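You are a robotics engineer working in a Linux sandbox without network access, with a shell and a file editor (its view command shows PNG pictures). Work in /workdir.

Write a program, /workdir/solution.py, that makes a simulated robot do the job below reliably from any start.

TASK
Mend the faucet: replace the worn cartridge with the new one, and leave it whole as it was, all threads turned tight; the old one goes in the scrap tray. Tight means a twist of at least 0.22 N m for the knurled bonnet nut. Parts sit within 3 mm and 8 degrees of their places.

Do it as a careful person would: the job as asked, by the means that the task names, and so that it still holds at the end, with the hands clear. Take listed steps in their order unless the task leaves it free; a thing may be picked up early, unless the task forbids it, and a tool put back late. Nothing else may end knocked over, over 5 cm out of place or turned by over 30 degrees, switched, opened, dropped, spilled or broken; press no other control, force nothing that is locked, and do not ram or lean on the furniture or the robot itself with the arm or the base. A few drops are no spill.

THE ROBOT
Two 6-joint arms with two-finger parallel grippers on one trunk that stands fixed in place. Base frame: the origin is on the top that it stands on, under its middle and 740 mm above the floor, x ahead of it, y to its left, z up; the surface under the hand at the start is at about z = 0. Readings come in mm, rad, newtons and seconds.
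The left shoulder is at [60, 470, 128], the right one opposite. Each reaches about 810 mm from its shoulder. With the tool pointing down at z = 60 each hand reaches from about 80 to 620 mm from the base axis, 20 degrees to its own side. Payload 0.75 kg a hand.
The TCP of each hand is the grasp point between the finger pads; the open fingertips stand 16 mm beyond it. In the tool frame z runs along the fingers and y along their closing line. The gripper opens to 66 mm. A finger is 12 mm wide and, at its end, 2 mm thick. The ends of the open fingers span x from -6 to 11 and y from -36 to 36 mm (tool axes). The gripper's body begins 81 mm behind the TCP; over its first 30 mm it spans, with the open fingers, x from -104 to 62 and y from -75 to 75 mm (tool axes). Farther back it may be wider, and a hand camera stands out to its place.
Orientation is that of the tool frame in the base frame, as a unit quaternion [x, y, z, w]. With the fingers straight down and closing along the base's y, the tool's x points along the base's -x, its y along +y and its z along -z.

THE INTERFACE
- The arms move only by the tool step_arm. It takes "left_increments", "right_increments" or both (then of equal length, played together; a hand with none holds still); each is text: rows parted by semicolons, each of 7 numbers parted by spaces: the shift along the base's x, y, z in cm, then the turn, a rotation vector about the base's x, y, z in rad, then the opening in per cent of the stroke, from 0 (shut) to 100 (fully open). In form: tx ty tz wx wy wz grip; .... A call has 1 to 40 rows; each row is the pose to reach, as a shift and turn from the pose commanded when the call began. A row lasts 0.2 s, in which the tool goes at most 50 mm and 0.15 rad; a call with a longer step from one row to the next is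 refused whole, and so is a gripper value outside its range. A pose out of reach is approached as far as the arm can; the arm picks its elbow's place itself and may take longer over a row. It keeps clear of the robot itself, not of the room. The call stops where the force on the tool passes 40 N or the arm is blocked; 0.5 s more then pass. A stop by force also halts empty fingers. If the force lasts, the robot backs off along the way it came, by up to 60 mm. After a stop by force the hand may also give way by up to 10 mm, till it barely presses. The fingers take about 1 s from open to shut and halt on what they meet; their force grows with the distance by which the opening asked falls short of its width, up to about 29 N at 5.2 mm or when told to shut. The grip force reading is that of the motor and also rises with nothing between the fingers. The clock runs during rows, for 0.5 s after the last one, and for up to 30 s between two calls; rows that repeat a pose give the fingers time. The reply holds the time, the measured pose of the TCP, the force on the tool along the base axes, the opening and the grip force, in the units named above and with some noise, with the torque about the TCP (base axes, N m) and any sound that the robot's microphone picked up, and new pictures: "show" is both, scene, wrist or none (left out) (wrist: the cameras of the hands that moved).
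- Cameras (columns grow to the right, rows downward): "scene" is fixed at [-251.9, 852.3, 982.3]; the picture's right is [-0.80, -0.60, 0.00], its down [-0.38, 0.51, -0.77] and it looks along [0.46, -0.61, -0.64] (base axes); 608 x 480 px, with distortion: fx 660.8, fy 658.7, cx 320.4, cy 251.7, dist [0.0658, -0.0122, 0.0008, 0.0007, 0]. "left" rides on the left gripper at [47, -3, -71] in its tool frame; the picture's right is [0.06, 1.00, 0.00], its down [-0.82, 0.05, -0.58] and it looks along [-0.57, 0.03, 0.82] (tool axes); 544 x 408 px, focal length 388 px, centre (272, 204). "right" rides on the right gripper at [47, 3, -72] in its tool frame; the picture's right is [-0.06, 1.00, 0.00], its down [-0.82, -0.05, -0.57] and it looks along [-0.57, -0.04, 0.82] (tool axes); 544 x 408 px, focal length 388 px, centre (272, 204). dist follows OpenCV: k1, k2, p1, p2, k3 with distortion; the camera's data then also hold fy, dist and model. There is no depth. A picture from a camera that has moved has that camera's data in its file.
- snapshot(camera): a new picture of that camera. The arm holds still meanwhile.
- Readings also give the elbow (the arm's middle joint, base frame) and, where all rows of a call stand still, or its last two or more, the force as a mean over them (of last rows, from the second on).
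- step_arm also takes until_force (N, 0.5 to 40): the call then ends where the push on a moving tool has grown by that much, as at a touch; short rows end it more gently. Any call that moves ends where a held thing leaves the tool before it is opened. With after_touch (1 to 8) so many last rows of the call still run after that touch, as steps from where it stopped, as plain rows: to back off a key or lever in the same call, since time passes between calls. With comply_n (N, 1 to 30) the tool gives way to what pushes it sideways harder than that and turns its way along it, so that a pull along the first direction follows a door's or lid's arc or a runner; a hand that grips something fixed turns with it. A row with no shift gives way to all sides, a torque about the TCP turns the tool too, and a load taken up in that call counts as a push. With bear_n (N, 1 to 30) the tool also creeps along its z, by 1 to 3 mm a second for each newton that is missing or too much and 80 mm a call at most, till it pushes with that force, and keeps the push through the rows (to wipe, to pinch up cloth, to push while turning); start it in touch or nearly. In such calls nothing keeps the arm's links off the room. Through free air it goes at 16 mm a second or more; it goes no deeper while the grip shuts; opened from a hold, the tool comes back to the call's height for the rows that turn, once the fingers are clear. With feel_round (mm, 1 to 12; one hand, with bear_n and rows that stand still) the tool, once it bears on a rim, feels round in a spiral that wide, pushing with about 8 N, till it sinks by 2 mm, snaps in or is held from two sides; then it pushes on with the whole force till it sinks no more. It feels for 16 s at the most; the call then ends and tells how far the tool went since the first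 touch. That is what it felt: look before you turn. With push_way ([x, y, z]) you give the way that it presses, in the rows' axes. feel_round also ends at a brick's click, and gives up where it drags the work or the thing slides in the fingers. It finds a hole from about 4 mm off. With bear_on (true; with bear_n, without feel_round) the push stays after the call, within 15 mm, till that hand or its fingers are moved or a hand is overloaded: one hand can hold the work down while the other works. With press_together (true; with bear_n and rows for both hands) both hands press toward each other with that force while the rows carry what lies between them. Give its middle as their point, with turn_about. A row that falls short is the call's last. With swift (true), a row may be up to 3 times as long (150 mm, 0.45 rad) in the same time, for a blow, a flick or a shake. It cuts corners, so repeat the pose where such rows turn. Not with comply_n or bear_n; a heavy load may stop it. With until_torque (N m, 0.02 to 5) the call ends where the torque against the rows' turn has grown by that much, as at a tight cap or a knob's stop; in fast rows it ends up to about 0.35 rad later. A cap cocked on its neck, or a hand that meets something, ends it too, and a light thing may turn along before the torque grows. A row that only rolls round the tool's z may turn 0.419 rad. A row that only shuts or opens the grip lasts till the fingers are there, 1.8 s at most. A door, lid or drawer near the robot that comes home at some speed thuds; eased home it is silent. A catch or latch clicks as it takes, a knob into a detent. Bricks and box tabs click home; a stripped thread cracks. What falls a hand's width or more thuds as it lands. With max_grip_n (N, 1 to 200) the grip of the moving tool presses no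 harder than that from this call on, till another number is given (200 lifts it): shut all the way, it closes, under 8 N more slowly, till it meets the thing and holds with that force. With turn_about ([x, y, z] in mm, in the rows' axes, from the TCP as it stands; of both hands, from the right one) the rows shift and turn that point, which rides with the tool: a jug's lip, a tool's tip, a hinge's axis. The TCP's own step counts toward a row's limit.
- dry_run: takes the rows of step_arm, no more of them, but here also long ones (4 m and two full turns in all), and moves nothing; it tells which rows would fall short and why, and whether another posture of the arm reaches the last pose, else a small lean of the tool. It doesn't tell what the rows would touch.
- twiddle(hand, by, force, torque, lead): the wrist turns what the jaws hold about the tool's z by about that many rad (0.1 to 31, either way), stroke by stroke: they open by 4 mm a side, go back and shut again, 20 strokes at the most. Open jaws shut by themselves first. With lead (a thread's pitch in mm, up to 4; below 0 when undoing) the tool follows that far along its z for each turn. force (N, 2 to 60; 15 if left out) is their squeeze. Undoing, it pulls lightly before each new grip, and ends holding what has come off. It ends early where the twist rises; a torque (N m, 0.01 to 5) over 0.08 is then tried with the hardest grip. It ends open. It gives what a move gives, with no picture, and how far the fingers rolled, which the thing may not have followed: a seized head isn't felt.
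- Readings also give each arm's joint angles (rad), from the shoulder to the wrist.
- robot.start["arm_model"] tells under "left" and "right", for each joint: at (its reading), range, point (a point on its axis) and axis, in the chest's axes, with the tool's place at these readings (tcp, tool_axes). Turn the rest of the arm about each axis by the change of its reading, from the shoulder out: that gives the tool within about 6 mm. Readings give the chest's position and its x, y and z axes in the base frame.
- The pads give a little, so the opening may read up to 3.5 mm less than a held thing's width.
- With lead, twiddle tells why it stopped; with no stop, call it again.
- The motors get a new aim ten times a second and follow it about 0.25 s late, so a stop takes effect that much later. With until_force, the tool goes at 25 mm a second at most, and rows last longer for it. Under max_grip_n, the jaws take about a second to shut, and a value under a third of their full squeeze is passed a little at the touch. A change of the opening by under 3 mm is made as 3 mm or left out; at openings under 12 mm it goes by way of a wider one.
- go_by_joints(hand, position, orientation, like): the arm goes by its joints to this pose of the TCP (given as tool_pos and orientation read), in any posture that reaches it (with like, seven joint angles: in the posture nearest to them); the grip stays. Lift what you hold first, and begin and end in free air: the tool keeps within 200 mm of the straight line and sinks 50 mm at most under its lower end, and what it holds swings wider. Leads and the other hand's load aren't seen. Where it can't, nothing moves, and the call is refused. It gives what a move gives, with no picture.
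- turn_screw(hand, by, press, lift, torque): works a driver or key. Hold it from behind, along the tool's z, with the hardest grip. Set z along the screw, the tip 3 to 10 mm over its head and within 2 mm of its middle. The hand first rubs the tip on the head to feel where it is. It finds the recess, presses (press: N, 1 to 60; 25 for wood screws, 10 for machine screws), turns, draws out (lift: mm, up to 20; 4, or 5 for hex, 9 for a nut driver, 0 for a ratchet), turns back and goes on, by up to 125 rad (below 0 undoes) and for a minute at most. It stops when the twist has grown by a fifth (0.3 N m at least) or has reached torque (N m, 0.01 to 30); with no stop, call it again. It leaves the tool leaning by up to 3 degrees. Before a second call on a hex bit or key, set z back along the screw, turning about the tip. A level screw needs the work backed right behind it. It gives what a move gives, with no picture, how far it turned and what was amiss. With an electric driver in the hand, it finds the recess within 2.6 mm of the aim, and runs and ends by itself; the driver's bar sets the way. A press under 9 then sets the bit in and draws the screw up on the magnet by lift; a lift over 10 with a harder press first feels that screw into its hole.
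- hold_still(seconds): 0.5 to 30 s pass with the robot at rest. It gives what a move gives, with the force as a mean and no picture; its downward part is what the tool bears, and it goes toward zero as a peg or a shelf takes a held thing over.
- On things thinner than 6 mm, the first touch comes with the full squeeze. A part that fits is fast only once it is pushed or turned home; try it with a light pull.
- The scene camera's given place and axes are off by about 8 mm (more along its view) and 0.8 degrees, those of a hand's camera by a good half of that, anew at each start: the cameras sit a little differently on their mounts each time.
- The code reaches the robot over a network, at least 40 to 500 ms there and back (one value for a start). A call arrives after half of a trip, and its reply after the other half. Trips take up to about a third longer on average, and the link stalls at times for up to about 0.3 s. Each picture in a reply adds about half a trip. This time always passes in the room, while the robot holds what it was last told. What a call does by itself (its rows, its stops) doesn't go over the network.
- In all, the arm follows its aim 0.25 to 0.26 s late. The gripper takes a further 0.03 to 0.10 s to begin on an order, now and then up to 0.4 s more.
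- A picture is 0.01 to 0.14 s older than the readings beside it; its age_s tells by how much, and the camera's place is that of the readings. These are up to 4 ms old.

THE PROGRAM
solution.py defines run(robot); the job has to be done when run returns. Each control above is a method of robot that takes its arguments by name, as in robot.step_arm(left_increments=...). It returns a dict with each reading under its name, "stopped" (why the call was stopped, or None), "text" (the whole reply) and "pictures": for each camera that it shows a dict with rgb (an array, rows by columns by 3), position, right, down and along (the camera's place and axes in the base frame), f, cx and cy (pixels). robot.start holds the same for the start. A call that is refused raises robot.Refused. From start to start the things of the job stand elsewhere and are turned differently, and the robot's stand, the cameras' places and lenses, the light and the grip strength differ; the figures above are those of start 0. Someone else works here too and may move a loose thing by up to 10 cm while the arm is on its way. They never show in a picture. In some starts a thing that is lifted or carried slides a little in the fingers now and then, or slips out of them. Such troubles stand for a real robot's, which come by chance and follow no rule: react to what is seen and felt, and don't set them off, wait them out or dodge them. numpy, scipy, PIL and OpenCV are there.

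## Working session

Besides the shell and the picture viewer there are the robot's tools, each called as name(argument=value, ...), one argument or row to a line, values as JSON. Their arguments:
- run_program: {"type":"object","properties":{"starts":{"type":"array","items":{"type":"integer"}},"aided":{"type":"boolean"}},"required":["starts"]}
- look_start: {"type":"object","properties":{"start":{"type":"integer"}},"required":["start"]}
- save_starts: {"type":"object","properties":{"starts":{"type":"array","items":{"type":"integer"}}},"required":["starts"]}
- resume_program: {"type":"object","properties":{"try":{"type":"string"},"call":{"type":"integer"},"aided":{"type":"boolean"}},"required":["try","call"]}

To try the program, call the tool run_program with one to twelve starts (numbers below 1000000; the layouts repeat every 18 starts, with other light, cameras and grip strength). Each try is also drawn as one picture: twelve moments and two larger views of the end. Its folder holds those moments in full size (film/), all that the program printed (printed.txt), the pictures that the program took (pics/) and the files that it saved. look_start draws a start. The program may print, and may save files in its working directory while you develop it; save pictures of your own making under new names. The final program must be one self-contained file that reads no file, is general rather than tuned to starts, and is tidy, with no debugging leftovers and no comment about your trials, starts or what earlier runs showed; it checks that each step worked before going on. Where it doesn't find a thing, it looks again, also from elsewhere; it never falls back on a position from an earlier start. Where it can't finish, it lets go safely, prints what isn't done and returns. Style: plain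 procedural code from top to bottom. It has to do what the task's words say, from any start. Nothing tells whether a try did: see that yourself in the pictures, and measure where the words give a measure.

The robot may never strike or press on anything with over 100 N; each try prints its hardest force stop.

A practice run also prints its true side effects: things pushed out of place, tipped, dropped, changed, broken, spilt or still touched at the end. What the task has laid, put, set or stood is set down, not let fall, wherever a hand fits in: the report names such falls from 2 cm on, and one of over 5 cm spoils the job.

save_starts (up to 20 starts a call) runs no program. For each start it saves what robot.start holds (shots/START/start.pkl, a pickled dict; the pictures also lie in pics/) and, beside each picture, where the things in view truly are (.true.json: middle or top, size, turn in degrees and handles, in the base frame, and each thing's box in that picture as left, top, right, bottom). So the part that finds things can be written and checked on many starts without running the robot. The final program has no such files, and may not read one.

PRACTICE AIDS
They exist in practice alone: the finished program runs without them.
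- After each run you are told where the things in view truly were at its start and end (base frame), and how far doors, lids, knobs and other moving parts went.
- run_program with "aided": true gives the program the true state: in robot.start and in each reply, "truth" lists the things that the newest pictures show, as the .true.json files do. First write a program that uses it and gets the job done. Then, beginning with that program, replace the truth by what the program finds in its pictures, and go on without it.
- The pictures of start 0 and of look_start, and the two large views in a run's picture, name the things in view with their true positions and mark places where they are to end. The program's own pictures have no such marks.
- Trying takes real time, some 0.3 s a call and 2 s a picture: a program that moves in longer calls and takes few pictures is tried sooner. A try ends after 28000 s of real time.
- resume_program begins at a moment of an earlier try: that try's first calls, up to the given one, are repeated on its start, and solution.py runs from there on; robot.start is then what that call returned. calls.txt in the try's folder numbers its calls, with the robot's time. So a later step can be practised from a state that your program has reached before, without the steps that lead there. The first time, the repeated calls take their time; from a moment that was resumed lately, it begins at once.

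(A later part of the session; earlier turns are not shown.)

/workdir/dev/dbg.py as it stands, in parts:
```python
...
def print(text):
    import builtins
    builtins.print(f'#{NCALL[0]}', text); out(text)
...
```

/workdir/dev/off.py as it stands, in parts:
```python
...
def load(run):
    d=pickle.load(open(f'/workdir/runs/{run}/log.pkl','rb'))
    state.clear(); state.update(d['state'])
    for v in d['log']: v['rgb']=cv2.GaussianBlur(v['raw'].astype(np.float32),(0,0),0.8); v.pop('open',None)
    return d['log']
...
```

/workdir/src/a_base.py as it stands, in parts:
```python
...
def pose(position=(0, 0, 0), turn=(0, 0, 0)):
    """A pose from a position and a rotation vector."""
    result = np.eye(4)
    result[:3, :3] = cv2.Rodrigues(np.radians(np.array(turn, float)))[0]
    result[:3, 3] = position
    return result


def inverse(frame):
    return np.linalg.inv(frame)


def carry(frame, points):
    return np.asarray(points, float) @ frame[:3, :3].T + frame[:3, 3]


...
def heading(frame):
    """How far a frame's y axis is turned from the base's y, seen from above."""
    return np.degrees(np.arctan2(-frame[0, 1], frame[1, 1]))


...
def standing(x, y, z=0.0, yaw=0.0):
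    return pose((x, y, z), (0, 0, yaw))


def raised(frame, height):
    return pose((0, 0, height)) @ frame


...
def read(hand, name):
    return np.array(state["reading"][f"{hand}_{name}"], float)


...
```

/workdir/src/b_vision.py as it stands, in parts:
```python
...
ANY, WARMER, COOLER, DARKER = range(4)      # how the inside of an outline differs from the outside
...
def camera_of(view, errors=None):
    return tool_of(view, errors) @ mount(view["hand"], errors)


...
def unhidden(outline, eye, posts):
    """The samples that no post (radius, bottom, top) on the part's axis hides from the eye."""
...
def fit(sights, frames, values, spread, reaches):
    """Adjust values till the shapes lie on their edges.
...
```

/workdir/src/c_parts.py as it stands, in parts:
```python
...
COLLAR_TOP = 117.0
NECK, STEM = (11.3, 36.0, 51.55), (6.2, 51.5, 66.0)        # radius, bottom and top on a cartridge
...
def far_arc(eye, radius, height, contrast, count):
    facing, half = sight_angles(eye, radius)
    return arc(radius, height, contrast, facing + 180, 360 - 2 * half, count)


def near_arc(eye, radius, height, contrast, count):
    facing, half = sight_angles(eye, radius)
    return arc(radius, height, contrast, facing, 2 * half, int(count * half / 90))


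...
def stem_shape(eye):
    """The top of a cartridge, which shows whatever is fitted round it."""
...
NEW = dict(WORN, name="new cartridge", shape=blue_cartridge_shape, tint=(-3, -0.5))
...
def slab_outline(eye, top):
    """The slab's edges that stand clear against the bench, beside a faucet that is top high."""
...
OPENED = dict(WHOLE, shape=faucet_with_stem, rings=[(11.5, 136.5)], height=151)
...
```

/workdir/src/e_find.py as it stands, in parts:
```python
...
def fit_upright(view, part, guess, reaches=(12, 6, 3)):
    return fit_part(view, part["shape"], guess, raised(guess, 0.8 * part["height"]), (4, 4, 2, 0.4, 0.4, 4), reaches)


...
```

```bash
cd /workdir && cat > dev/t50.py <<'EOF'
import re,sys,glob
for d in sorted(glob.glob('runs/04[4-7]_*')):
    t=open(d+'/trace.txt').read().split('\n')
    try: a=next(i for i,l in enumerate(t) if 'scrap worn' in l)
    except StopIteration: continue
    s=''
    for l in t[a:]:
        if l.startswith('** ==') and 'scrap' not in l: break
        if re.match(r'#\d+ creep<pull',l):
            u=re.search(r'u=\[([^\]]*)\]',l); F=eval(re.search(r'F=(\[[^\]]*\])',l).group(1))
            z=float(u.group(1).split()[2]) if u else 0
            s+=f" {z:.0f}:{-F[2]:.0f}"+('P' if 'pop' in l else '')
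        if 'hold_down #' in l: s+=' H'
        if 'locate #' in l and 'tilt' in l: s+=' tilt'+l.split('tilt')[1].split()[0]
    print(d[5:],s)
EOF
python3 dev/t50.py
```

```text
044_start1  tilt16 85:9 85:8 85:12 86:16 H 86:10 86:14 86:16 87:22 87:23 88:24 91:24 96:20 100:19 113:6 126:4
044_start14  tilt8 86:7 86:7 86:11 87:11 88:18 H 89:20 91:22 94:21 98:18 98:24 99:26 100:24 120:4
044_start16  tilt4 86:10 86:11 86:16 H 86:11 86:17 86:20 88:20 89:20 93:22 94:21 97:23 98:23 101:24 101:24 124:4
044_start2  tilt0 85:4 85:6 86:7 86:12 89:14 H 89:12 90:15 94:15 96:15 100:16 104:11 110:4 113:3 118:4 122:4
044_start7  tilt0 85:2 85:8 87:11 91:10 94:11 96:10 99:11 103:8 107:4 113:3 117:4 123:3
044_start9  tilt16 85:6 86:10 88:15 H 88:13 89:18 89:20 94:15 96:15 99:15 104:10 114:3 124:4
045_start108  tilt10 84:7 85:15 H 85:18 85:19 88:19 89:21 94:19 96:18 98:21 104:12 116:3 125:4
045_start112  tilt22 84:6 84:11 85:11 86:16 H 84:17 84:20 85:21 85:22 86:22 86:26 87:24 89:26 90:27 93:26 93:23 95:30 95:28 96:27 97:29 98:30 130:3
045_start119  tilt22 85:8 86:13 86:16 H 86:14 86:18 87:18 88:23 88:20 89:24 90:24 98:20 102:20 122:3
045_start120  tilt2 86:7 87:7 88:12 90:18 H 90:14 93:18 95:18 95:22 98:22 104:12 114:5 123:3
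045_start121  tilt8 84:8 85:15 H 85:11 85:16 88:21 88:21 94:19 94:21 100:21 104:13 117:3 126:3
045_start123  tilt0 85:3 85:6 85:10 85:13 86:15 H 85:8 85:11 85:16 85:18 86:20 89:21 91:22 94:19 98:20 99:21 108:4 114:5 121:3
045_start125  tilt0 85:5 85:9 85:14 H 85:12 85:16 86:18 88:20 91:19 93:20 98:20 100:19 105:12 113:5 118:3 122:4
047_start1008  tilt10 84:7 86:11 87:8 91:10 92:5 93:11 98:10 103:8 111:5 120:3
047_start1011  tilt32 85:3 85:5 85:1 85:7 85:8 85:9 85:10 87:14 H 87:11 88:14 88:11 88:15 89:19 90:20 91:21 95:9 110:5 121:4
047_start1013  tilt16 86:5 86:9 86:7 88:11 89:14 89:15 H 88:13 88:17 88:17 88:14 88:18 89:21 91:25 91:25 96:24 98:26 99:27 123:2
047_start1014  tilt2 86:7 86:15 H 86:14 86:18 86:14 86:20 87:17 91:20 92:19 95:20 98:19 105:12 121:4
047_start1016  tilt38 86:5 86:6 86:11 87:11 87:10 89:14 89:14 H 89:15 90:10 90:11 90:20 93:14 94:12 95:21 100:15 101:14 106:10 131:4
047_start1018  tilt0 86:8 89:13 89:11 90:11 91:14 94:11 97:13 104:8 111:5 116:5 122:4
047_start1022  tilt8 86:7 87:13 86:8 88:16 H 88:17 88:16 92:19 92:19 93:17 94:20 99:20 117:-0 126:4
047_start1024  tilt4 85:6 86:11 86:10 88:16 H 88:16 91:16 92:14 95:14 95:15 100:15 101:10 117:4 120:4
047_start1027  tilt16 86:5 90:10 93:11 96:11 100:10 102:8 111:5 118:3 119:3 122:4
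047_start111  tilt32 85:4 85:8 85:9 85:9 85:10 86:10 87:12 89:18 H 89:16 90:17 90:20 90:21 91:23 94:18 96:19 122:3
```

```bash
cd /workdir && grep -n '^\*\*' runs/047_start1016/trace.txt | sed -n '/fit_cartridge/,/screw_on/p' | cut -c1-220; awk '/^#37[0-9] |^#38[0-9] |^#39[0-5] /' runs/047_start1016/trace.txt | cut -c1-210
```

```text
373:** == call 302 fit_cartridge new cartridge
385:**   locate #310 EMPTY [296.6 147.2   0.5] yaw -92.3 l moved [ 4.6 -8.4 -0.2] tilt 0 looks 1
391:**   locate #314 new cartridge [397.6 405.6   3.7] yaw 3.3 moved [ 1.3 -0.2  1.3] tilt 0 looks 1
397:**   locate #318 new cartridge [395.8 406.3   3.5] yaw -178.9 l moved [-1.8  0.7 -0.2] tilt 0 looks 1
404:**   locate #323 new cartridge [395.9 404.9   3.7] yaw -177.0 l moved [ 0.2 -1.4  0.2] tilt 0 looks 1
410:**   fit_upright #327 new cartridge 0.88 moved [-0.2 -0.2 -0.2]
420:**   check_grip #335 0.78 [ -2.8   0.3 -55.4] yaw -39.0 lean [ 0.3 -0.1]
435:**   feel_in #349 True 6 steps Fz -0..2 side 5 u=[296.8 146.3 109.4]
460:**   feel_in #373 False 24 steps Fz 2..35 side 11 u=[298.5 144.9  81.8]
463:**   check_grip #374 0.64 [  3.6   0.5 -47.3] yaw -36.6 lean [-12.5  -0.5]
478:**       #388 creep<feel_in<fit_cartridge<persist< stops so far: 1, the hardest at 42 N | stopped in row 4 (lef..e readings are from after the stop); the commanded pose is now the mea
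479:** Setback: the left hand was stopped (stopped in row 4 (left hand): the force on the tool passed its limit at 42 N (the readings are from after the stop); the commanded pose is now the measured one).
481:**       #389 creep<pull<draw_out<take_away<clear_ stops so far: 1, the hardest at 42 N..
492:**   pull #399 True 11 steps Fz -11..-2 side 4
496:**   check_grip #401 0.85 [  6.3   0.3 -52.9] yaw -32.0 lean [-12.7  -0.1]
497:**   plan_landing #401 [ 20. 280.   0.] up 0 tilt 13
504:**   check_grip #406 0.97 [  6.3   0.1 -52.9] yaw -32.2 lean [-12.7   0.1]
520:**   set_down #421 [ 20. 280.   0.] yaw 140.0 5 steps Fz 1..19 side 4
545:**   exact_place #441 [ 20. 280.  18.] score 0.32 [ 19. 281.  34.] up 1 low 1 | new cartridge [17.0, 282.0, 33.0] yaw 140.0 tilt 0 z [0.0, 66.0]
551:**   locate #445 EMPTY [296.6 147.    0.8] yaw -92.3 l moved [ 0.  -0.2  0.3] tilt 0 looks 1
557:**   locate #449 new cartridge [ 18.8 280.7   0.4] yaw -30.6 moved [ 0.  -0.7 -0.9] tilt 0 looks 1
563:**   locate #453 new cartridge [ 19.7 281.2  -0.8] yaw -33.7 moved [ 0.8  0.4 -1.2] tilt 0 looks 1
570:**   locate #458 new cartridge [ 17.9 281.6  -1.2] yaw -35.3 moved [-1.8  0.4 -0.4] tilt 0 looks 1
576:**   locate #462 new cartridge [ 17.8 280.7  -0.9] yaw 140.1 moved [-0.1 -0.9  0.2] tilt 0 looks 1
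582:**   fit_upright #466 new cartridge 0.81 moved [-0.2 -0.   0. ]
593:**   check_grip #475 0.75 [ -2.2   0.1 -55.4] yaw -36.5 lean [0.4 0. ]
607:**   feel_in #488 True 6 steps Fz 1..2 side 1 u=[297.  145.8 109.3]
631:**   feel_in #511 False 23 steps Fz 2..34 side 10 u=[298.7 144.8  81.7]
634:**   check_grip #512 0.62 [  1.    0.2 -52.1] yaw -36.4 lean [-2.9  0.1]
641:** == call 518 screw_on bonnet nut
#370 creep<feel_in<fit_cartri l t=650.5 p=[299.2 143.4 138.5] yaw=-53.5 z=[ 0.8 -0.9] u=[298.5 145.   83.1] F=[-6.1, 8.4, 27.0] T=[0.14, 0.02, -0.04] w=21.6 
#371 creep<feel_in<fit_cartri l t=651.9 p=[299.3 143.3 138.1] yaw=-53.5 z=[ 0.8 -0.9] u=[298.6 144.9  82.7] F=[-3.5, 6.0, 28.9] T=[0.3, 0.1, -0.06] w=21.6 
#372 creep<feel_in<fit_cartri l t=653.3 p=[299.2 143.4 137.2] yaw=-53.5 z=[ 0.8 -0.9] u=[298.5 144.9  81.8] F=[-4.2, 5.7, 35.3] T=[0.36, 0.2, 0.02] w=21.6 
#373 creep<feel_in<fit_cartri l t=654.7 p=[299.2 143.4 137.2] yaw=-53.5 z=[ 0.8 -0.9] u=[298.5 144.9  81.8] F=[-6.3, 8.8, 34.3] T=[0.14, 0.04, -0.03] w=21.6 
#374 look<look<check_grip<fit l t=655.9 p=[299.2 143.3 137.2] yaw=-53.5 z=[ 0.8 -0.9] u=[298.5 144.9  81.8] F=[-5.0, 8.4, 33.6] T=[0.15, -0.03, -0.01] w=21.6 
#375 creep<feel_in<fit_cartri l t=663.4 p=[299.7 142.5 136.9] yaw=-52.7 z=[-1.4  1.7] u=[301.1 141.3  89.6] F=[-0.3, 2.8, 27.0] T=[-0.55, -0.12, -0.15] w=21.6 
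#376 creep<feel_in<fit_cartri l t=664.8 p=[300.  142.2 136.9] yaw=-52.4 z=[-3.   3.6] u=[300.2 142.6  89.5] F=[2.6, -3.1, 28.9] T=[-0.49, -0.52, -0.12] w=21.6 
#377 creep<feel_in<fit_cartri l t=666.3 p=[300.1 142.3 136.8] yaw=-51.9 z=[-4.1  5.2] u=[299.4 144.1  89.5] F=[5.8, -7.7, 28.6] T=[-0.35, -0.89, -0.19] w=21.6 
#378 creep<feel_in<fit_cartri l t=667.8 p=[300.7 142.4 136.8] yaw=-51.7 z=[-4.9  6.2] u=[299.3 145.1  89.5] F=[8.1, -9.3, 28.7] T=[-0.38, -0.99, -0.32] w=21.6 
#379 creep<feel_in<fit_cartri l t=669.2 p=[300.9 142.2 136.8] yaw=-52.4 z=[-5.7  7.3] u=[298.8 145.7  89.6] F=[9.3, -12.7, 28.5] T=[-0.39, -0.84, 0.3] w=21.6 
#380 creep<feel_in<fit_cartri l t=670.7 p=[300.7 142.2 136.7] yaw=-54.5 z=[-6.2  8.6] u=[298.1 146.7  89.6] F=[9.2, -11.9, 28.9] T=[-0.3, -0.86, 0.39] w=21.6 
#381 creep<feel_in<fit_cartri l t=672.2 p=[300.5 142.1 136.7] yaw=-56.0 z=[-6.4  9.5] u=[297.6 147.2  89.7] F=[8.5, -14.4, 29.0] T=[-0.41, -0.66, 0.35] w=21.6 
#382 creep<feel_in<fit_cartri l t=673.6 p=[300.7 141.9 136.7] yaw=-55.0 z=[-7.1 10.1] u=[297.3 147.6  89.7] F=[8.5, -10.6, 29.3] T=[-0.2, -0.99, -0.47] w=21.6 
#383 creep<feel_in<fit_cartri l t=675.0 p=[301.1 142.2 137. ] yaw=-52.0 z=[-8.1  9.5] u=[297.  147.5  90.1] F=[8.7, -9.9, 30.8] T=[-0.03, -1.0, -0.5] w=21.6 
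#384 creep<feel_in<fit_cartri l t=676.4 p=[301.2 142.1 137.1] yaw=-51.0 z=[-8.6  9.3] u=[296.7 147.3  90.2] F=[8.6, -8.2, 31.0] T=[-0.08, -0.94, -0.84] w=21.6 
#385 creep<feel_in<fit_cartri l t=677.9 p=[300.8 142.  137. ] yaw=-52.5 z=[-8.3  9.6] u=[296.5 147.3  90.1] F=[8.7, -13.0, 34.5] T=[-0.05, -0.67, 0.39] w=21.6 
#386 creep<feel_in<fit_cartri l t=679.2 p=[300.4 141.8 136.9] yaw=-56.4 z=[-7.7 11.1] u=[296.4 148.3  90.1] F=[4.8, -7.8, 30.0] T=[-0.17, -0.58, 0.36] w=21.6 
#387 creep<feel_in<fit_cartri l t=680.7 p=[300.  141.7 136.8] yaw=-58.5 z=[-7.2 11.5] u=[296.4 148.4  90. ] F=[8.5, -12.7, 35.7] T=[0.02, -0.25, 0.43] w=21.6 
#388 creep<feel_in<fit_cartri l t=682.2 p=[300.3 141.9 137. ] yaw=-55.9 z=[-7.8 11.1] u=[296.3 148.4  90.2] F=[-2.3, 1.3, -0.7] T=[-0.15, -0.08, 0.23] w=21.6 stops so far: 1, the hardest at 42 N | stopped in ro
#389 creep<pull<draw_out<take l t=683.6 p=[300.3 141.8 137. ] yaw=-56.1 z=[-7.8 11.1] u=[296.3 148.3  90.2] F=[-2.5, 3.1, -6.5] T=[-0.27, -0.11, 0.17] w=21.6 stops so far: 1, the hardest at 42 N
#390 creep<pull<draw_out<take l t=685.1 p=[300.2 141.9 137.8] yaw=-56.2 z=[-7.7 11.4] u=[296.2 148.6  91.1] F=[-2.8, 3.2, -9.5] T=[-0.34, -0.15, 0.05] w=21.6 stops so far: 1, the hardest at 42 N
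#391 creep<pull<draw_out<take l t=686.5 p=[300.1 141.7 139. ] yaw=-56.2 z=[-7.7 11.4] u=[296.1 148.4  92.3] F=[1.0, -0.9, -7.6] T=[-0.13, -0.18, 0.04] w=21.6 stops so far: 1, the hardest at 42 N
#392 creep<pull<draw_out<take l t=687.9 p=[300.2 141.8 141.3] yaw=-56.2 z=[-7.8 11.4] u=[296.1 148.5  94.6] F=[-2.3, 1.5, -9.6] T=[-0.18, -0.2, 0.01] w=21.6 stops so far: 1, the hardest at 42 N
#393 creep<pull<draw_out<take l t=689.3 p=[300.5 141.6 145.1] yaw=-56.2 z=[-8.  11.5] u=[296.2 148.5  98.4] F=[-2.8, 2.3, -9.7] T=[-0.15, -0.19, 0.06] w=21.6 stops so far: 1, the hardest at 42 N
#394 creep<pull<draw_out<take l t=690.7 p=[300.4 141.5 147.6] yaw=-56.2 z=[-8.  11.6] u=[296.2 148.4 100.9] F=[-1.7, 2.7, -10.4] T=[-0.21, -0.17, 0.04] w=21.6 stops so far: 1, the hardest at 42 N
#395 creep<pull<draw_out<take l t=692.2 p=[300.2 141.6 149.7] yaw=-56.1 z=[-8.  11.6] u=[296.  148.5 103. ] F=[-1.6, 1.9, -10.5] T=[-0.18, -0.05, -0.01] w=21.6 stops so far: 1, the hardest at 42 N
```

```bash
cd /workdir && grep -n '^\*\*' runs/047_start1008/trace.txt | sed -n '/press_on dome/,/press_on lever/p' | cut -c1-200; grep 'creep<feel_in<put_on<press' runs/047_start1008/trace.txt | cut -c1-200 | sed 's/creep<feel_in<put_on<pre//' | head -70
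```

```text
590:** == call 480 press_on dome cap
594:**   locate #482 OPENED [377.8 -11.9  -0.1] yaw -117.5 l moved [-0.1 -0.8  0.6] tilt 6 looks 1
600:**   locate #486 dome cap [ 159.5 -129.3    1.3] yaw -98.3 l moved [0.3 0.2 1.3] tilt 6 looks 1
607:**   fit_upright #491 dome cap 0.90 moved [-0.1  0.6  0.5]
627:**   check_grip #509 0.82 [ -1.8  -0.1 -17.2] yaw -166.4 lean [-0.7 -0.2]
683:**   feel_in #564 False 50 steps Fz 2..15 side 22 u=[377.9 -11.3 119.3]
684:** Setback: the dome cap does not enter its seat.
693:**   pull #572 True 4 steps Fz -5..-4 side 9
697:**   check_grip #574 0.75 [ -2.7  -0.1 -16.3] yaw -167.8 lean [11.4 -0.7]
698:**   plan_landing #574 [  22. -180.    4.] up 8 tilt 10
705:**   check_grip #579 0.86 [ -2.7  -0.1 -17.6] yaw -166.1 lean [13.1 -0.1]
715:**   set_down #588 [  21.9 -180.     3.5] yaw 19.8 l 3 steps Fz 3..7 side 2
738:**   exact_place #606 [  20. -180.   18.] score 0.27 [  18. -181.   16.] up 1 low 2 | chrome dome cap [18.0, -181.0, 14.0] yaw 6.0 tilt 0 z [0.0, 28.0]
745:**   locate #611 OPENED [378.1 -12.1  -0.1] yaw -117.4 l moved [ 0.3 -0.2 -0. ] tilt 6 looks 1
751:**   locate #615 dome cap [  18.6 -181.2    2.4] yaw 5.3 moved [ 0.1 -0.2  0.3] tilt 6 looks 1
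758:**   fit_upright #620 dome cap 0.92 moved [-0.5  1.  -0.6]
772:**   check_grip #632 0.84 [  1.8  -0.1 -21.8] yaw -174.6 lean [ 3.  -0.4]
789:**   feel_in #648 True 8 steps Fz 0..2 side 11 u=[377.5 -12.8 111.8]
806:**       #664 creep<feel_in<press_on<persist<do_st heard: snap..
807:**   feel_in #664 True 16 steps Fz -0..20 side 11 u=[377.5 -11.9 107.5]
813:** == call 669 press_on lever
```

```bash
cd /workdir && cat > dev/t51.py <<'EOF'
import re,sys,glob
for d in sorted(glob.glob('runs/0[3-9]*')):
    try: t=open(d+'/trace.txt').read().split('\n')
    except: continue
    try: a=next(i for i,l in enumerate(t) if 'fit_cartridge new' in l)
    except StopIteration: continue
    s=''
    for l in t[a+1:]:
        if l.startswith('** =='): break
        if l.startswith('**   feel_in'):
            s+=' |'+re.search(r'Fz \S+?\.\.(\d+)',l).group(1)+'N u'+l.split()[-1].strip(']')
        if l.startswith('**   check_grip'):
            m=re.search(r'#\d+ (\S+) \[([^\]]*)\].*lean \[([^\]]*)\]',l)
            s+=f" cg{m.group(1)},z{m.group(2).split()[2]},l{m.group(3).split()[0]}"
        if 'Setback' in l: s+=' SB'
    print(d[5:],s[:200])
EOF
python3 dev/t51.py; cat src/b_vision.py | sed -n '1,270p'
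```

```text
031_start10  cg0.82,z-57.6,l-0.4 |2N u108.8 |30N u81.4 cg0.78,z-53.1,l-0.5
031_start5  cg0.74,z-55.1,l0.7 |1N u109.1 |33N u83.5 cg0.71,z-52.9,l1.6
031_start6  cg0.80,z-53.8,l0. |8N u108.3 |32N u84.3 cg0.70,z-54.5,l12.6
031_start8  cg0.74,z-54.9,l0.4 |3N u108.6 |33N u89.1 cg0.61,z-50.2,l-13.1 |16N u |30N u cg0.67,z-51.9,l-5.
044_start1  cg0.68,z-55.,l0.6 |2N u108.5 |31N u94.5 cg0.70,z-53.7,l3.6 |28N u85.1 |33N u85.1 cg0.59,z-53.7,l2.6
044_start14  cg0.76,z-54.8,l0.9 |1N u108.9 |31N u83.8 cg0.67,z-52.6,l0.1
044_start16  cg0.82,z-57.3,l0.2 |4N u105.8 |31N u92.9 cg0.77,z-51.8,l10.3 |30N u85.3 |32N u85.2 cg0.77,z-51.2,l12.6
044_start2  cg0.75,z-58.1,l2.6 |4N u |32N u92.4 cg0.77,z-53.5,l14.9 |27N u84.7 |32N u84.5 cg0.75,z-53.4,l15.2
044_start7  SB cg0.74,z-58.1,l3.1 |3N u110.9 |32N u83.3 cg0.62,z-55.7,l8.5
044_start9  SB cg0.77,z-53.9,l0.4 |2N u109.9 |32N u83.9 cg0.60,z-52.4,l0.3
045_start108  cg0.74,z-57.,l2.7 |6N u108.7 |34N u100.8 cg0.70,z-53.2,l-3.8 SB cg0.85,z-52.9,l-12.4 cg0.93,z-53.2,l-12.3 cg0.80,z-54.4,l0.2 |2N u |32N u84.9 cg0.65,z-56.6,l9.9
045_start112  cg0.83,z-55.,l0.4 |3N u108.9 |33N u83.5 cg0.67,z-53.,l-1.6
045_start119  cg0.74,z-54.7,l0.3 |2N u107.7 |31N u82.6 cg0.68,z-51.8,l-0.5
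045_start120  cg0.73,z-54.6,l-0.2 |2N u |30N u84.1 cg0.66,z-52.6,l-0.5
045_start121  cg0.77,z-55.2,l0.3 |3N u108.4 |32N u83.4 cg0.61,z-53.5,l-1.7
045_start123  cg0.76,z-57.4,l3. |2N u |32N u89.6 cg0.64,z-54.9,l13.2 |27N u84.5 |31N u84.5 cg0.67,z-55.,l12.7
045_start125  cg0.77,z-54.8,l0.1 |3N u |32N u84.9 cg0.64,z-53.4,l8.2
046_start108  cg0.74,z-54.6,l0.8 |2N u108.8 |32N u84.2 cg0.69,z-57.3,l4.7
047_start1008  cg0.74,z-56.,l0.2 |6N u106.7 |32N u83.9 cg0.62,z-57.4,l6.4
047_start1011  cg0.84,z-54.8,l0.8 |3N u108.6 |33N u82.6 cg0.75,z-51.1,l-1.3
047_start1014  cg0.82,z-55.,l-0.3 |2N u109.2 |31N u83.6 cg0.69,z-53.4,l2.
047_start1016  cg0.78,z-55.4,l0.3 |2N u109.4 |35N u81.8 cg0.64,z-47.3,l-12.5 SB cg0.85,z-52.9,l-12.7 cg0.97,z-52.9,l-12.7 cg0.75,z-55.4,l0.4 |2N u109.3 |34N u81.7 cg0.62,z-52.1,l-2.9
047_start1018  cg0.74,z-54.1,l-0. |2N u110.4 |34N u84.1 cg0.68,z-52.2,l-3.1
047_start1022  cg0.75,z-54.9,l0.3 |1N u109.8 |34N u82.4 cg0.66,z-51.7,l-2.
047_start1024  cg0.94,z-56.5,l0.2 |3N u107.9 |32N u88.1 cg0.70,z-55.9,l4.1 |31N u85.2 |31N u85.2 cg0.67,z-55.6,l4.2
047_start1027  cg0.75,z-54.9,l0.6 |2N u106.9 |34N u83.6 cg0.64,z-52.9,l-1.5
047_start111  cg0.86,z-55.6,l0.3 |3N u106.9 |36N u81.9 cg0.69,z-58.,l-15.7
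# ---------------------------------------------------------------- pictures

ANY, WARMER, COOLER, DARKER = range(4)      # how the inside of an outline differs from the outside


def given_camera(picture):
    camera = pose(picture["position"])
    axes = np.column_stack([picture["right"], picture["down"], picture["along"]])
    camera[:3, :3] = Rotation.from_matrix(axes).as_matrix()
    return camera


def look(hand):
    """A picture of the resting hand's camera, with the readings that go with it."""
    picture = step(hand, [np.zeros(6)] * 2, show="wrist")["pictures"][hand]
    return {
        "hand": hand,
        "rgb": cv2.GaussianBlur(picture["rgb"].astype(np.float32), (0, 0), 0.8),
        "f": picture["f"],
        "centre": np.array([picture["cx"], picture["cy"]]),
        "tool": read_tool(hand),
        "joints": read_joints(hand),
        "width": float(read(hand, "grip_width")),
        "given": given_camera(picture),
    }


def mount(hand, errors=None):
    """The camera's pose in the tool's frame."""
    errors = state[hand]["errors"] if errors is None else errors
    return state[hand]["mount"] @ pose(errors[8:11], errors[11:14])


def tool_of(view, errors=None):
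    errors = state[view["hand"]]["errors"] if errors is None else errors
    return corrected(view["hand"], view["tool"], view["joints"], errors)


def camera_of(view, errors=None):
    return tool_of(view, errors) @ mount(view["hand"], errors)


def project(view, in_camera, points):
    points = carry(in_camera, points)
    return view["centre"] + view["f"] * points[..., :2] / np.maximum(points[..., 2:], 1.0)


def on_level(view, pixels, height):
    """Where the lines of sight through these pixels meet a level plane."""
    camera = camera_of(view)
    flat = (np.atleast_2d(pixels) - view["centre"]) / view["f"]
    rays = np.c_[flat, np.ones(len(flat))] @ camera[:3, :3].T
    return camera[:3, 3] + rays * (height - camera[2, 3]) / np.minimum(rays[:, 2:], -0.02)


def sample(image, pixels, outside=0):
    pixels = pixels.astype(np.float32)
    return cv2.remap(image, pixels[..., 0], pixels[..., 1], cv2.INTER_LINEAR,
                     borderMode=cv2.BORDER_CONSTANT, borderValue=outside)


def warmth(rgb):
    return np.log((rgb[..., 0] + 8) / (rgb[..., 2] + 8))


def redness(rgb):
    red, green, blue = np.moveaxis(rgb, -1, 0)
    return np.minimum(red - 2 * green + blue, red - blue) / (red + 25)


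def blueness(rgb):
    red, green, blue = np.moveaxis(rgb, -1, 0)
    return (blue - (red + green) / 2) / (blue + 25)


def patches(score, level, smallest=5):
    """The patches where score passes level: rows of column, row and area."""
    count, _, stats, middles = cv2.connectedComponentsWithStats((score > level).astype(np.uint8))
    found = np.c_[middles, stats[:, cv2.CC_STAT_AREA]][1:count]
    return found[found[:, 2] >= smallest]


def find_dot(view, colour, pixel, radius, reach):
    """The middle of a dot of this colour and about this radius (pixels) near a pixel, or None."""
    span = int(reach + 2 * radius + 4)
    grid = np.stack(np.meshgrid(*[np.arange(-span, span + 1)] * 2), -1) + np.round(pixel)
    score = colour(sample(view["rgb"], grid))
    smooth = cv2.blur(score, (int(radius) // 2 * 2 + 1,) * 2)
    smooth[np.linalg.norm(grid - pixel, axis=-1) > reach + radius] = -1
    peak = np.unravel_index(smooth.argmax(), smooth.shape)
    if smooth[peak] < 0.12:
        return None
    ground = max(np.median(score[np.linalg.norm(grid - grid[peak], axis=-1) < 2.2 * radius + 2]), 0)
    labels = cv2.connectedComponents((score > (smooth[peak] + ground) / 2).astype(np.uint8))[1]
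    dot = labels == labels[peak]
    if labels[peak] == 0 or not 0.3 < dot.sum() / (np.pi * radius ** 2) < 1.7:
        return None
    return grid[dot].mean(0)


# ---------------------------------------------------------------- outlines
# An outline is an array with a row for each sample: a point, a second point a little farther
# along the edge (so that the inside lies to the left as the camera sees it) and the contrast.

def segment(start, end, contrast, count):
    start, end = np.array(start, float), np.array(end, float)
    points = start + (end - start) * ((np.arange(count) + 1) / (count + 1))[:, None]
    return np.c_[points, points + (end - start) / 100, np.full(count, contrast)]


def arc(radius, height, contrast, middle=0.0, span=360.0, count=48):
    angles = np.radians(middle + span * ((np.arange(count) + 0.5) / count - 0.5))
    ends = [np.c_[radius * np.cos(a), radius * np.sin(a), np.full(count, height)]
            for a in (angles, angles + 0.01)]
    return np.c_[ends[0], ends[1], np.full(count, contrast)]


def unhidden(outline, eye, posts):
    """The samples that no post (radius, bottom, top) on the part's axis hides from the eye."""
    points = outline[:, :3]
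    rays = eye - points
    keep = np.ones(len(points), bool)
    for radius, bottom, top in posts:
        first, last = [np.clip((z - points[:, 2]) / rays[:, 2], 0, 1) for z in (bottom, top)]
        nearest = -(points[:, :2] * rays[:, :2]).sum(1) / (rays[:, :2] ** 2).sum(1)
        passing = points[:, :2] + rays[:, :2] * np.clip(nearest, first, last)[:, None]
        keep &= (np.linalg.norm(passing, axis=1) > radius) | (last <= first)
    return outline[keep]


def finger_outline(width):
    pieces = []
    for side in (-1, 1):
        y = side * width / 2
        corners = [(-10.7, y, -30), (-2.6, y, FINGERTIP), (7.5, y, FINGERTIP),
                   (7.5, y + side * 1.1, FINGERTIP), (12, y + side * 19.3, -15)][::-side]
        counts = [24, 6, 0, 20][::-side]
        pieces += [segment(a, b, DARKER, n) for a, b, n in zip(corners, corners[1:], counts) if n]
    return np.vstack(pieces)


def open_area(view):
    """Which pixels are free of the fingers and the picture's rim."""
    if "open" not in view:
        area = np.zeros(view["rgb"].shape[:2], np.uint8)
        area[3:-3, 3:-3] = 1
        in_camera = inverse(mount(view["hand"]))
        for side in (-1, 1):
            y = side * view["width"] / 2
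            corners = [(-15, y, -55), (-2.6, y, FINGERTIP), (7.5, y, FINGERTIP),
                       (15, y + side * 32, -36), (15, y + side * 60, -36), (0, y + side * 60, -60)]
            hull = cv2.convexHull(project(view, in_camera, corners).astype(np.int32))
            cv2.fillConvexPoly(area, hull, 0)
            cv2.polylines(area, [hull], True, 0, 7)
        view["open"] = area
    return view["open"]


def find_edges(view, in_camera, outline, reach):
    """Search across each sample of an outline for its edge: model points, pixels and normals."""
    pixels = project(view, in_camera, outline[:, :3])
    along = project(view, in_camera, outline[:, 3:6]) - pixels
    normals = np.c_[-along[:, 1], along[:, 0]] / (np.linalg.norm(along, axis=1)[:, None] + 1e-9)
    offsets = np.arange(-reach - 4, reach + 4.1, 0.5)
    lines = pixels[:, None] + normals[:, None] * offsets[:, None]
    colours = sample(view["rgb"], lines)
    slope = np.linalg.norm(gaussian_filter1d(colours, 1.5, axis=1, order=1), axis=2)
    inner, outer = np.roll(colours, 6, 1), np.roll(colours, -6, 1)
    warmer = warmth(inner) - warmth(outer)
    darker = np.log((outer.sum(2) + 30) / (inner.sum(2) + 30))
    contrast = outline[:, 6:7].astype(int)
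    fitting = np.choose(contrast, [np.ones_like(warmer), warmer / 0.5, -warmer / 0.3, darker])
    usable = (sample(open_area(view), lines) > 0) | (contrast == DARKER)
    usable &= (np.abs(offsets) <= reach) & (fitting > 0.4) & (colours.min(2) + colours.max(2) > 0)
    usable &= (slope >= np.roll(slope, 1, 1)) & (slope > np.roll(slope, -1, 1)) & (slope > 1.0)
    nearness = 1 - 0.5 * (offsets / reach) ** 2
    score = np.where(usable, np.sqrt(slope) * np.minimum(fitting, 1) * nearness, 0)
    found = score.max(1) > 0
    rows, best = np.flatnonzero(found), score.argmax(1)[found]
    before, at, after = slope[rows, best - 1], slope[rows, best], slope[rows, best + 1]
    exact = offsets[best] + 0.25 * (before - after) / (before - 2 * at + after)
    return outline[found, :3], pixels[found] + normals[found] * exact[:, None], normals[found]


def find_dots(view, in_camera, dots, reach):
    """Those dots of a shape that show: their points on the shape and their pixels."""
    found = []
    for point, radius, colour in dots:
        size = view["f"] * radius / np.linalg.norm(carry(in_camera, point))
        pixel = find_dot(view, colour, project(view, in_camera, point), size, reach)
        if pixel is not None:
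            found.append((point, pixel))
    return found


def measure(view, in_camera, shape, reach):
    """Find a shape's edges and dots: their points on the shape, their pixels and normals."""
    outline, dots = shape(inverse(in_camera)[:3, 3])
    found = [find_edges(view, in_camera, outline, reach)]
    for point, pixel in find_dots(view, in_camera, dots, reach):
        found.append((np.tile(point, (8, 1)), np.tile(pixel, (8, 1)), np.tile(np.eye(2), (4, 1))))
    return [np.vstack(column) for column in zip(*found)]


def misfit(view, in_camera, measured):
    points, pixels, normals = measured
    return ((project(view, in_camera, points) - pixels) * normals).sum(1)


def fit(sights, frames, values, spread, reaches):
    """Adjust values till the shapes lie on their edges.

    sights are pairs of view and shape, frames(values) gives each shape's pose in its camera,
    spread is how far each value is expected to be from 0, reaches are the search widths of the
    rounds. Returns the values and, for each sight, how many samples agree with them.
    """
    def residuals(trial, measured, scale):
        pixels = np.concatenate([misfit(view, frame, found) for (view, _), frame, found
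                                 in zip(sights, frames(trial), measured)]) / scale
        return np.r_[0.7 * np.sign(pixels) * np.sqrt(np.log1p(pixels ** 2)), trial / spread]

    for reach in reaches:
        measured = [measure(view, frame, shape, reach) for (view, shape), frame in zip(sights, frames(values))]
        values = least_squares(residuals, values, args=(measured, max(0.7, reach / 5)),
                               x_scale=spread, max_nfev=12, ftol=1e-4).x
    agreeing = [int((np.abs(misfit(view, frame, found)) < 1.2).sum())
                for (view, _), frame, found in zip(sights, frames(values), measured)]
    return values, agreeing


def in_sight(view, in_camera, shape):
    """How many of a shape's samples lie in the open part of the picture."""
    outline, dots = shape(inverse(in_camera)[:3, 3])
    points = np.vstack([outline[:, :3]] + [[point] * 8 for point, _, _ in dots])
    return int(sample(open_area(view), project(view, in_camera, points)[None]).sum())


def fit_part(view, shape, guess, pivot, spread, reaches=(12, 6, 3)):
    """A part's pose from one picture, and what share of it agrees; spread is in pivot's frame."""
    def placed(values):
        return pivot @ pose(values[:3], values[3:]) @ inverse(pivot) @ guess

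    from_base = inverse(camera_of(view))
    values, agreeing = fit([(view, shape)], lambda values: [from_base @ placed(values)],
                           np.zeros(6), np.array(spread, float), reaches)
    return placed(values), agreeing[0] / max(in_sight(view, from_base @ placed(values), shape), 50)


def ring_places(view, rings, middle, span=130, count=4):
    """Where near middle an upright part with these level circles on it seems to stand."""
    steps = np.arange(-span - 26, span + 27)
    ground = np.stack(np.meshgrid(steps, steps, [0]), -1)[:, :, 0] + middle
    shades = np.log(view["rgb"] + 25)
    score = 0
    for radius, height in rings:
        pixels = project(view, inverse(camera_of(view)), ground + (0, 0, height))
        plan, seen = sample(shades, pixels), sample(open_area(view), pixels)
        slopes = [cv2.Sobel(plan, cv2.CV_32F, *order) * seen[..., None] for order in ((1, 0), (0, 1))]
        for angle in np.arange(24) * np.pi / 12:
            across = np.abs(slopes[0] * np.cos(angle) + slopes[1] * np.sin(angle)).max(2)
            along = np.abs(slopes[1] * np.cos(angle) - slopes[0] * np.sin(angle)).max(2)
            x, y = 26 + round(radius * np.cos(angle)), 26 + round(radius * np.sin(angle))
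            edge = (across - along) / (across + along + 0.2)
            score = score + edge[y:y + 2 * span + 1, x:x + 2 * span + 1]
    score = cv2.GaussianBlur(score.astype(np.float32), (0, 0), 0.8)
    peaks = np.argwhere(score == cv2.dilate(score, np.ones((15, 15))))
    peaks = peaks[np.argsort(-score[tuple(peaks.T)])[:count]]
    return [ground[row + 26, column + 26] for row, column in peaks]
```

```bash
cd /workdir && cat dev/off.py dev/sub.py; cat dev/t46.py | head -40
```

```text
# offline access to the program's functions and logs
import glob, pickle, sys
exec(''.join(open(f).read() for f in sorted(glob.glob('/workdir/src/*.py'))))
np.set_printoptions(precision=2, suppress=True, linewidth=170)
def fmt(T): return f"{T[:3,3].round(1)} yaw {heading(T):.1f} lean {np.degrees(T[:2,2]).round(1)}"
def load(run):
    d=pickle.load(open(f'/workdir/runs/{run}/log.pkl','rb'))
    state.clear(); state.update(d['state'])
    for v in d['log']: v['rgb']=cv2.GaussianBlur(v['raw'].astype(np.float32),(0,0),0.8); v.pop('open',None)
    return d['log']
def overlay(view,items,s=1.0,reach=3,mask=False,gamma=0.8,crop=None):
    im=(255*(view['raw']/255.)**gamma).astype(np.uint8)
    if mask: im[open_area(view)==0]//=2
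    im=cv2.resize(im,None,fx=s,fy=s,interpolation=cv2.INTER_CUBIC)
    def pt(p,col,r=1): 
        if np.abs(p).max()<5000: cv2.circle(im,tuple(int(x*16) for x in (p+.5)*s-.5),int(r*16),col,-1,cv2.LINE_AA,4)
    for shape,T in items:
        o,d=shape(inverse(T)[:3,3])
        for p in project(view,T,o[:,:3]): pt(p,(255,0,255),0.8)
        for p,_,_ in d: pt(project(view,T,p),(255,255,0),1.5)
        if reach:
            m=measure(view,T,shape,reach)
            for p,e in zip(m[1],misfit(view,T,m)): pt(p,(0,255,0) if abs(e)<1.2 else (255,128,0),0.8)
    if crop: im=im[int(crop[1]*s):int(crop[3]*s),int(crop[0]*s):int(crop[2]*s)]
    return im
def tile(ims,cols,out='/workdir/pics/v.png',labels=None):
    ims=[np.ascontiguousarray(i[::-1,::-1]) for i in ims]
    h=max(i.shape[0] for i in ims);w=max(i.shape[1] for i in ims)
    M=np.zeros((h*((len(ims)+cols-1)//cols),w*cols,3),np.uint8)
    for k,i in enumerate(ims):
        if labels: cv2.putText(i,str(labels[k]),(4,14),cv2.FONT_HERSHEY_SIMPLEX,0.45,(255,255,0),1,cv2.LINE_AA)
        M[(k//cols)*h:(k//cols)*h+i.shape[0],(k%cols)*w:(k%cols)*w+i.shape[1]]=i
    cv2.imwrite(out,M[:,:,::-1])
def plot(panels,cols,w=300,h=240,out='/workdir/pics/v.png'):
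    cols_=[(0,0,0),(220,0,0),(0,120,0),(0,0,220),(200,120,0),(150,0,150)]
    M=np.full((h*((len(panels)+cols-1)//cols),w*cols,3),255,np.uint8)
    for k,p in enumerate(panels):
        title,curves=p[0],[np.c_[np.arange(len(c)),c] if np.ndim(c)==1 else np.array(c) for c in p[1:]]
        a=np.vstack(curves);lo,hi=a.min(0),a.max(0)+1e-9
        o=np.array([(k%cols)*w,(k//cols)*h])
        f=lambda c:(o+[8,h-10]+(c-lo)/(hi-lo)*[w-16,-(h-34)]).astype(np.int32)
        if lo[1]<0<hi[1]: cv2.polylines(M,[f(np.array([[lo[0],0],[hi[0],0]]))],False,(190,190,190))
        for c,col in zip(curves,cols_):
            cv2.polylines(M,[f(c)],False,col,1,cv2.LINE_AA)
            for q in f(c): cv2.circle(M,tuple(int(x) for x in q),2,col,-1)
        cv2.putText(M,f'{title} y {lo[1]:.2f}..{hi[1]:.2f} x {lo[0]:.0f}..{hi[0]:.0f}',tuple(int(x) for x in o+[4,14]),cv2.FONT_HERSHEY_SIMPLEX,0.4,(0,0,0),1,cv2.LINE_AA)
        cv2.rectangle(M,tuple(int(x) for x in o),tuple(int(x) for x in o+[w,h]),(120,120,120))
    cv2.imwrite(out,M[:,:,::-1])
def sub(f,a,b):
    s=open(f).read(); assert s.count(a)==1,(f,a,s.count(a)); open(f,'w').write(s.replace(a,b))
def between(f,a,b,new):
    s=open(f).read(); i=s.index(a); j=s.index(b,i+1) if b else len(s); open(f,'w').write(s[:i]+new+s[j:])
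A,B,C,D,E_,F,G=['/workdir/src/'+n for n in 'a_base.py b_vision.py c_parts.py d_calib.py e_find.py f_handle.py g_job.py'.split()]
DBG='/workdir/dev/dbg.py'
EA='/workdir/src/ea_fallen.py'; FA='/workdir/src/fa_recover.py'
exec(open('/workdir/dev/off.py').read()); exec(open('/workdir/dev/cases.py').read())
import time
res=pickle.load(open('/workdir/dev/places.pkl','rb'))
def fake(hand,tool,joints):
    j,miss=solve_joints(hand,tool,joints); T=forward(hand,j)[0]
    full=np.zeros(7); full[state[hand]['moving']]=j
    state['reading']={hand+'_joint angles':full,hand+'_tool_pos':T[:3,3],hand+'_orientation':Rotation.from_matrix(T[:3,:3]).as_quat()}
def desc(T): return f"tilt {slant(T):.0f} yline {np.degrees(np.arcsin(T[2,1])):.0f} {'cam-low' if T[2,0]<0 else 'motor-low'}"
for k,(run,part,a,b,c) in enumerate(CASES):
    if k%2!=int(sys.argv[1]): continue
    log=load(run); v=log[c-1]; hand=v['hand']; state['stage']=EMPTY if part in (WORN,NEW) else OPENED; state['places']={}
    if 'bench' not in state[hand]:
        p,r=state[other(hand)]['bench']; state[hand]['bench']=(p*(1,-1),r)
    place=res[k]; txt=''
    for it in range(4):
        fake(hand,raised(tool_of(v),30),v['joints']); t0=time.time()
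        g=plan_grip(hand,part,place)
        if g is None: txt+=' NO GRIP'; break
        tool,width=g; t1=time.time()-t0
        txt+=f"\n{k}    at {carry(tool,(2,0,8)).round(0)} w {width:.0f} pick {desc(place@tool)}"
        goal=raised(place@tool,60); j=plan_line(hand,read_joints(hand),tool_now(hand),goal)[0][-1]; fake(hand,goal,j)
        state[hand].update(holding=part,grip=inverse(tool),width=width)
        try: land=plan_landing(hand,bench_spots(hand,part))
        except Trouble as e: txt+=str(e); break
        up=np.degrees(np.arccos(land[2,2]))
        txt+=f" -> {land[:2,3].round()} up {up:.0f} {desc(land@tool)} {t1:.0f}s {time.time()-t0:.0f}s"
        if up<30: break
        place=land
    print(k,part['name'],f"up {np.degrees(np.arccos(res[k][2,2])):.0f} d={bearing(hand,res[k][:2,3])[1]:.0f}",txt,flush=True)
```

```bash
cd /workdir && cat > dev/t52.py <<'EOF'
exec(open('/workdir/dev/off.py').read())
def top_shape(eye):
    body = [unhidden(far_arc(eye, 17.5, 35.4, ANY, 24), eye, [NECK, STEM]), near_arc(eye, 17.5, 35.4, ANY, 16)]
    return np.vstack(body + [stem_shape(eye)[0]]), []
def base_shape(eye):
    return np.vstack([slab_outline(eye, 151), near_arc(eye, 20.05, COLLAR_TOP, ANY, 20)]), []
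def proud(view, faucet):
    from_base = inverse(camera_of(view))
    res=[]
    for rise in (0, 5, 10, 15):
        def frames(values):
            base = faucet @ pose(values[:3])
            return [from_base @ base, from_base @ raised(base, NEW["seat"] + rise + values[3]) @ pose(turn=(0,0,values[4]))]
        values, ag = fit([(view, base_shape), (view, top_shape)], frames, np.zeros(5), np.array([1.5,1.5,1.0,4,5]), (8,4,3))
        res.append((sum(ag), rise+values[3], ag))
    return max(res), res
import os
for run in sorted(os.listdir('/workdir/runs')):
    if not run.startswith(('047','045')): continue
    log=load(run); s=''
    d=pickle.load(open(f'/workdir/runs/{run}/log.pkl','rb')); marks=sorted(d['marks'])
    for idx in (3,5):
        if idx>=len(marks): continue
        v=next(v for v in log if v['call']>marks[idx] and 'locate_faucet' in v['who'])
        h=v['hand']; f=d['marks'][marks[idx]][h]['faucet']
        f2,_=fit_upright(v,OPENED,f); top=carry(f2,(0,0,120)); f=standing(top[0],top[1],f2[2,3],heading(f2))
        b,res=proud(v,f)
        b2,_=proud(v,f@pose((0.8,-0.8,-1)))
        s+=f" | {h[0]} rise {b[1]:.1f} {b[2]} ({b2[1]:.1f}) others "+' '.join(f'{r[1]:.0f}:{r[0]}' for r in res)
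    print(run,s)
EOF
python3 dev/t52.py
```

```text
045_start108  | r rise -1.0 [33, 79] (-0.9) others -1:112 -1:112 9:66 14:65 | r rise -0.5 [31, 71] (-0.5) others -1:101 -1:102 9:62 14:59
045_start111 
045_start112  | r rise -0.5 [45, 82] (-0.4) others -1:127 6:85 9:80 14:86 | l rise 0.0 [31, 77] (0.2) others -0:108 0:108 11:63 14:62
045_start119  | r rise 0.5 [25, 86] (0.6) others 1:111 7:80 11:70 15:81 | l rise -0.5 [19, 89] (-0.2) others -1:106 -0:108 9:63 14:56
045_start120  | r rise -1.2 [31, 74] (-1.1) others -1:105 -1:105 10:60 13:63 | l rise 0.5 [42, 84] (0.6) others 1:126 1:126 11:68 15:74
045_start121  | r rise -1.0 [24, 81] (-0.8) others -1:105 -1:105 10:73 13:71 | l rise -0.2 [35, 75] (-0.2) others -0:110 -0:108 12:62 14:75
045_start123  | r rise -1.4 [22, 85] (-1.1) others -1:107 -1:106 11:62 13:67 | r rise -1.3 [38, 73] (-1.2) others -1:111 -1:110 12:66 12:73
045_start125  | r rise -1.3 [33, 75] (-1.1) others -1:103 -1:108 9:70 13:73 | r rise -1.6 [33, 54] (-1.6) others -2:87 -2:87 7:59 12:58
047_start1008  | r rise -1.3 [34, 76] (-1.2) others -1:110 -1:110 9:66 13:61 | r rise -0.7 [20, 49] (-0.3) others -1:69 -1:68 9:59 12:58
047_start1011  | r rise -0.8 [26, 74] (-0.8) others -1:100 4:69 8:61 13:61 | l rise -0.5 [32, 85] (-0.4) others -0:117 -0:116 9:54 13:56
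047_start1013  | r rise -1.1 [39, 83] (-1.1) others -1:122 -1:122 8:76 13:69
047_start1014  | r rise -1.4 [54, 84] (-1.3) others -1:137 -1:138 10:76 13:80 | r rise -2.0 [35, 70] (-1.7) others -2:103 -2:105 12:74 14:82
047_start1016  | r rise -1.0 [15, 79] (-0.9) others -1:94 4:55 8:54 14:50 | l rise 0.1 [45, 89] (0.1) others 0:134 0:132 8:78 14:82
047_start1018  | r rise -1.6 [42, 87] (-1.4) others -2:129 -2:128 10:78 14:89 | l rise -0.8 [45, 83] (-0.8) others -1:126 -1:128 11:74 13:82
047_start1022  | r rise -1.3 [51, 85] (-1.2) others -1:133 -1:136 9:90 13:92 | l rise 0.4 [41, 82] (0.5) others 0:121 0:123 12:79 14:77
047_start1024  | r rise -1.7 [44, 81] (-1.7) others -2:125 -2:124 9:80 13:86 | r rise -3.8 [37, 64] (-3.6) others -4:101 -4:100 9:74 12:82
047_start1027  | r rise -0.5 [34, 86] (-0.4) others -1:119 -1:120 8:71 14:66 | l rise 0.4 [40, 93] (0.4) others 0:133 0:133 11:79 15:71
047_start111  | r rise -0.8 [27, 90] (-0.8) others -1:117 4:70 8:52 14:61 | l rise 0.9 [32, 85] (1.0) others 0:116 1:117 10:58 13:63
```

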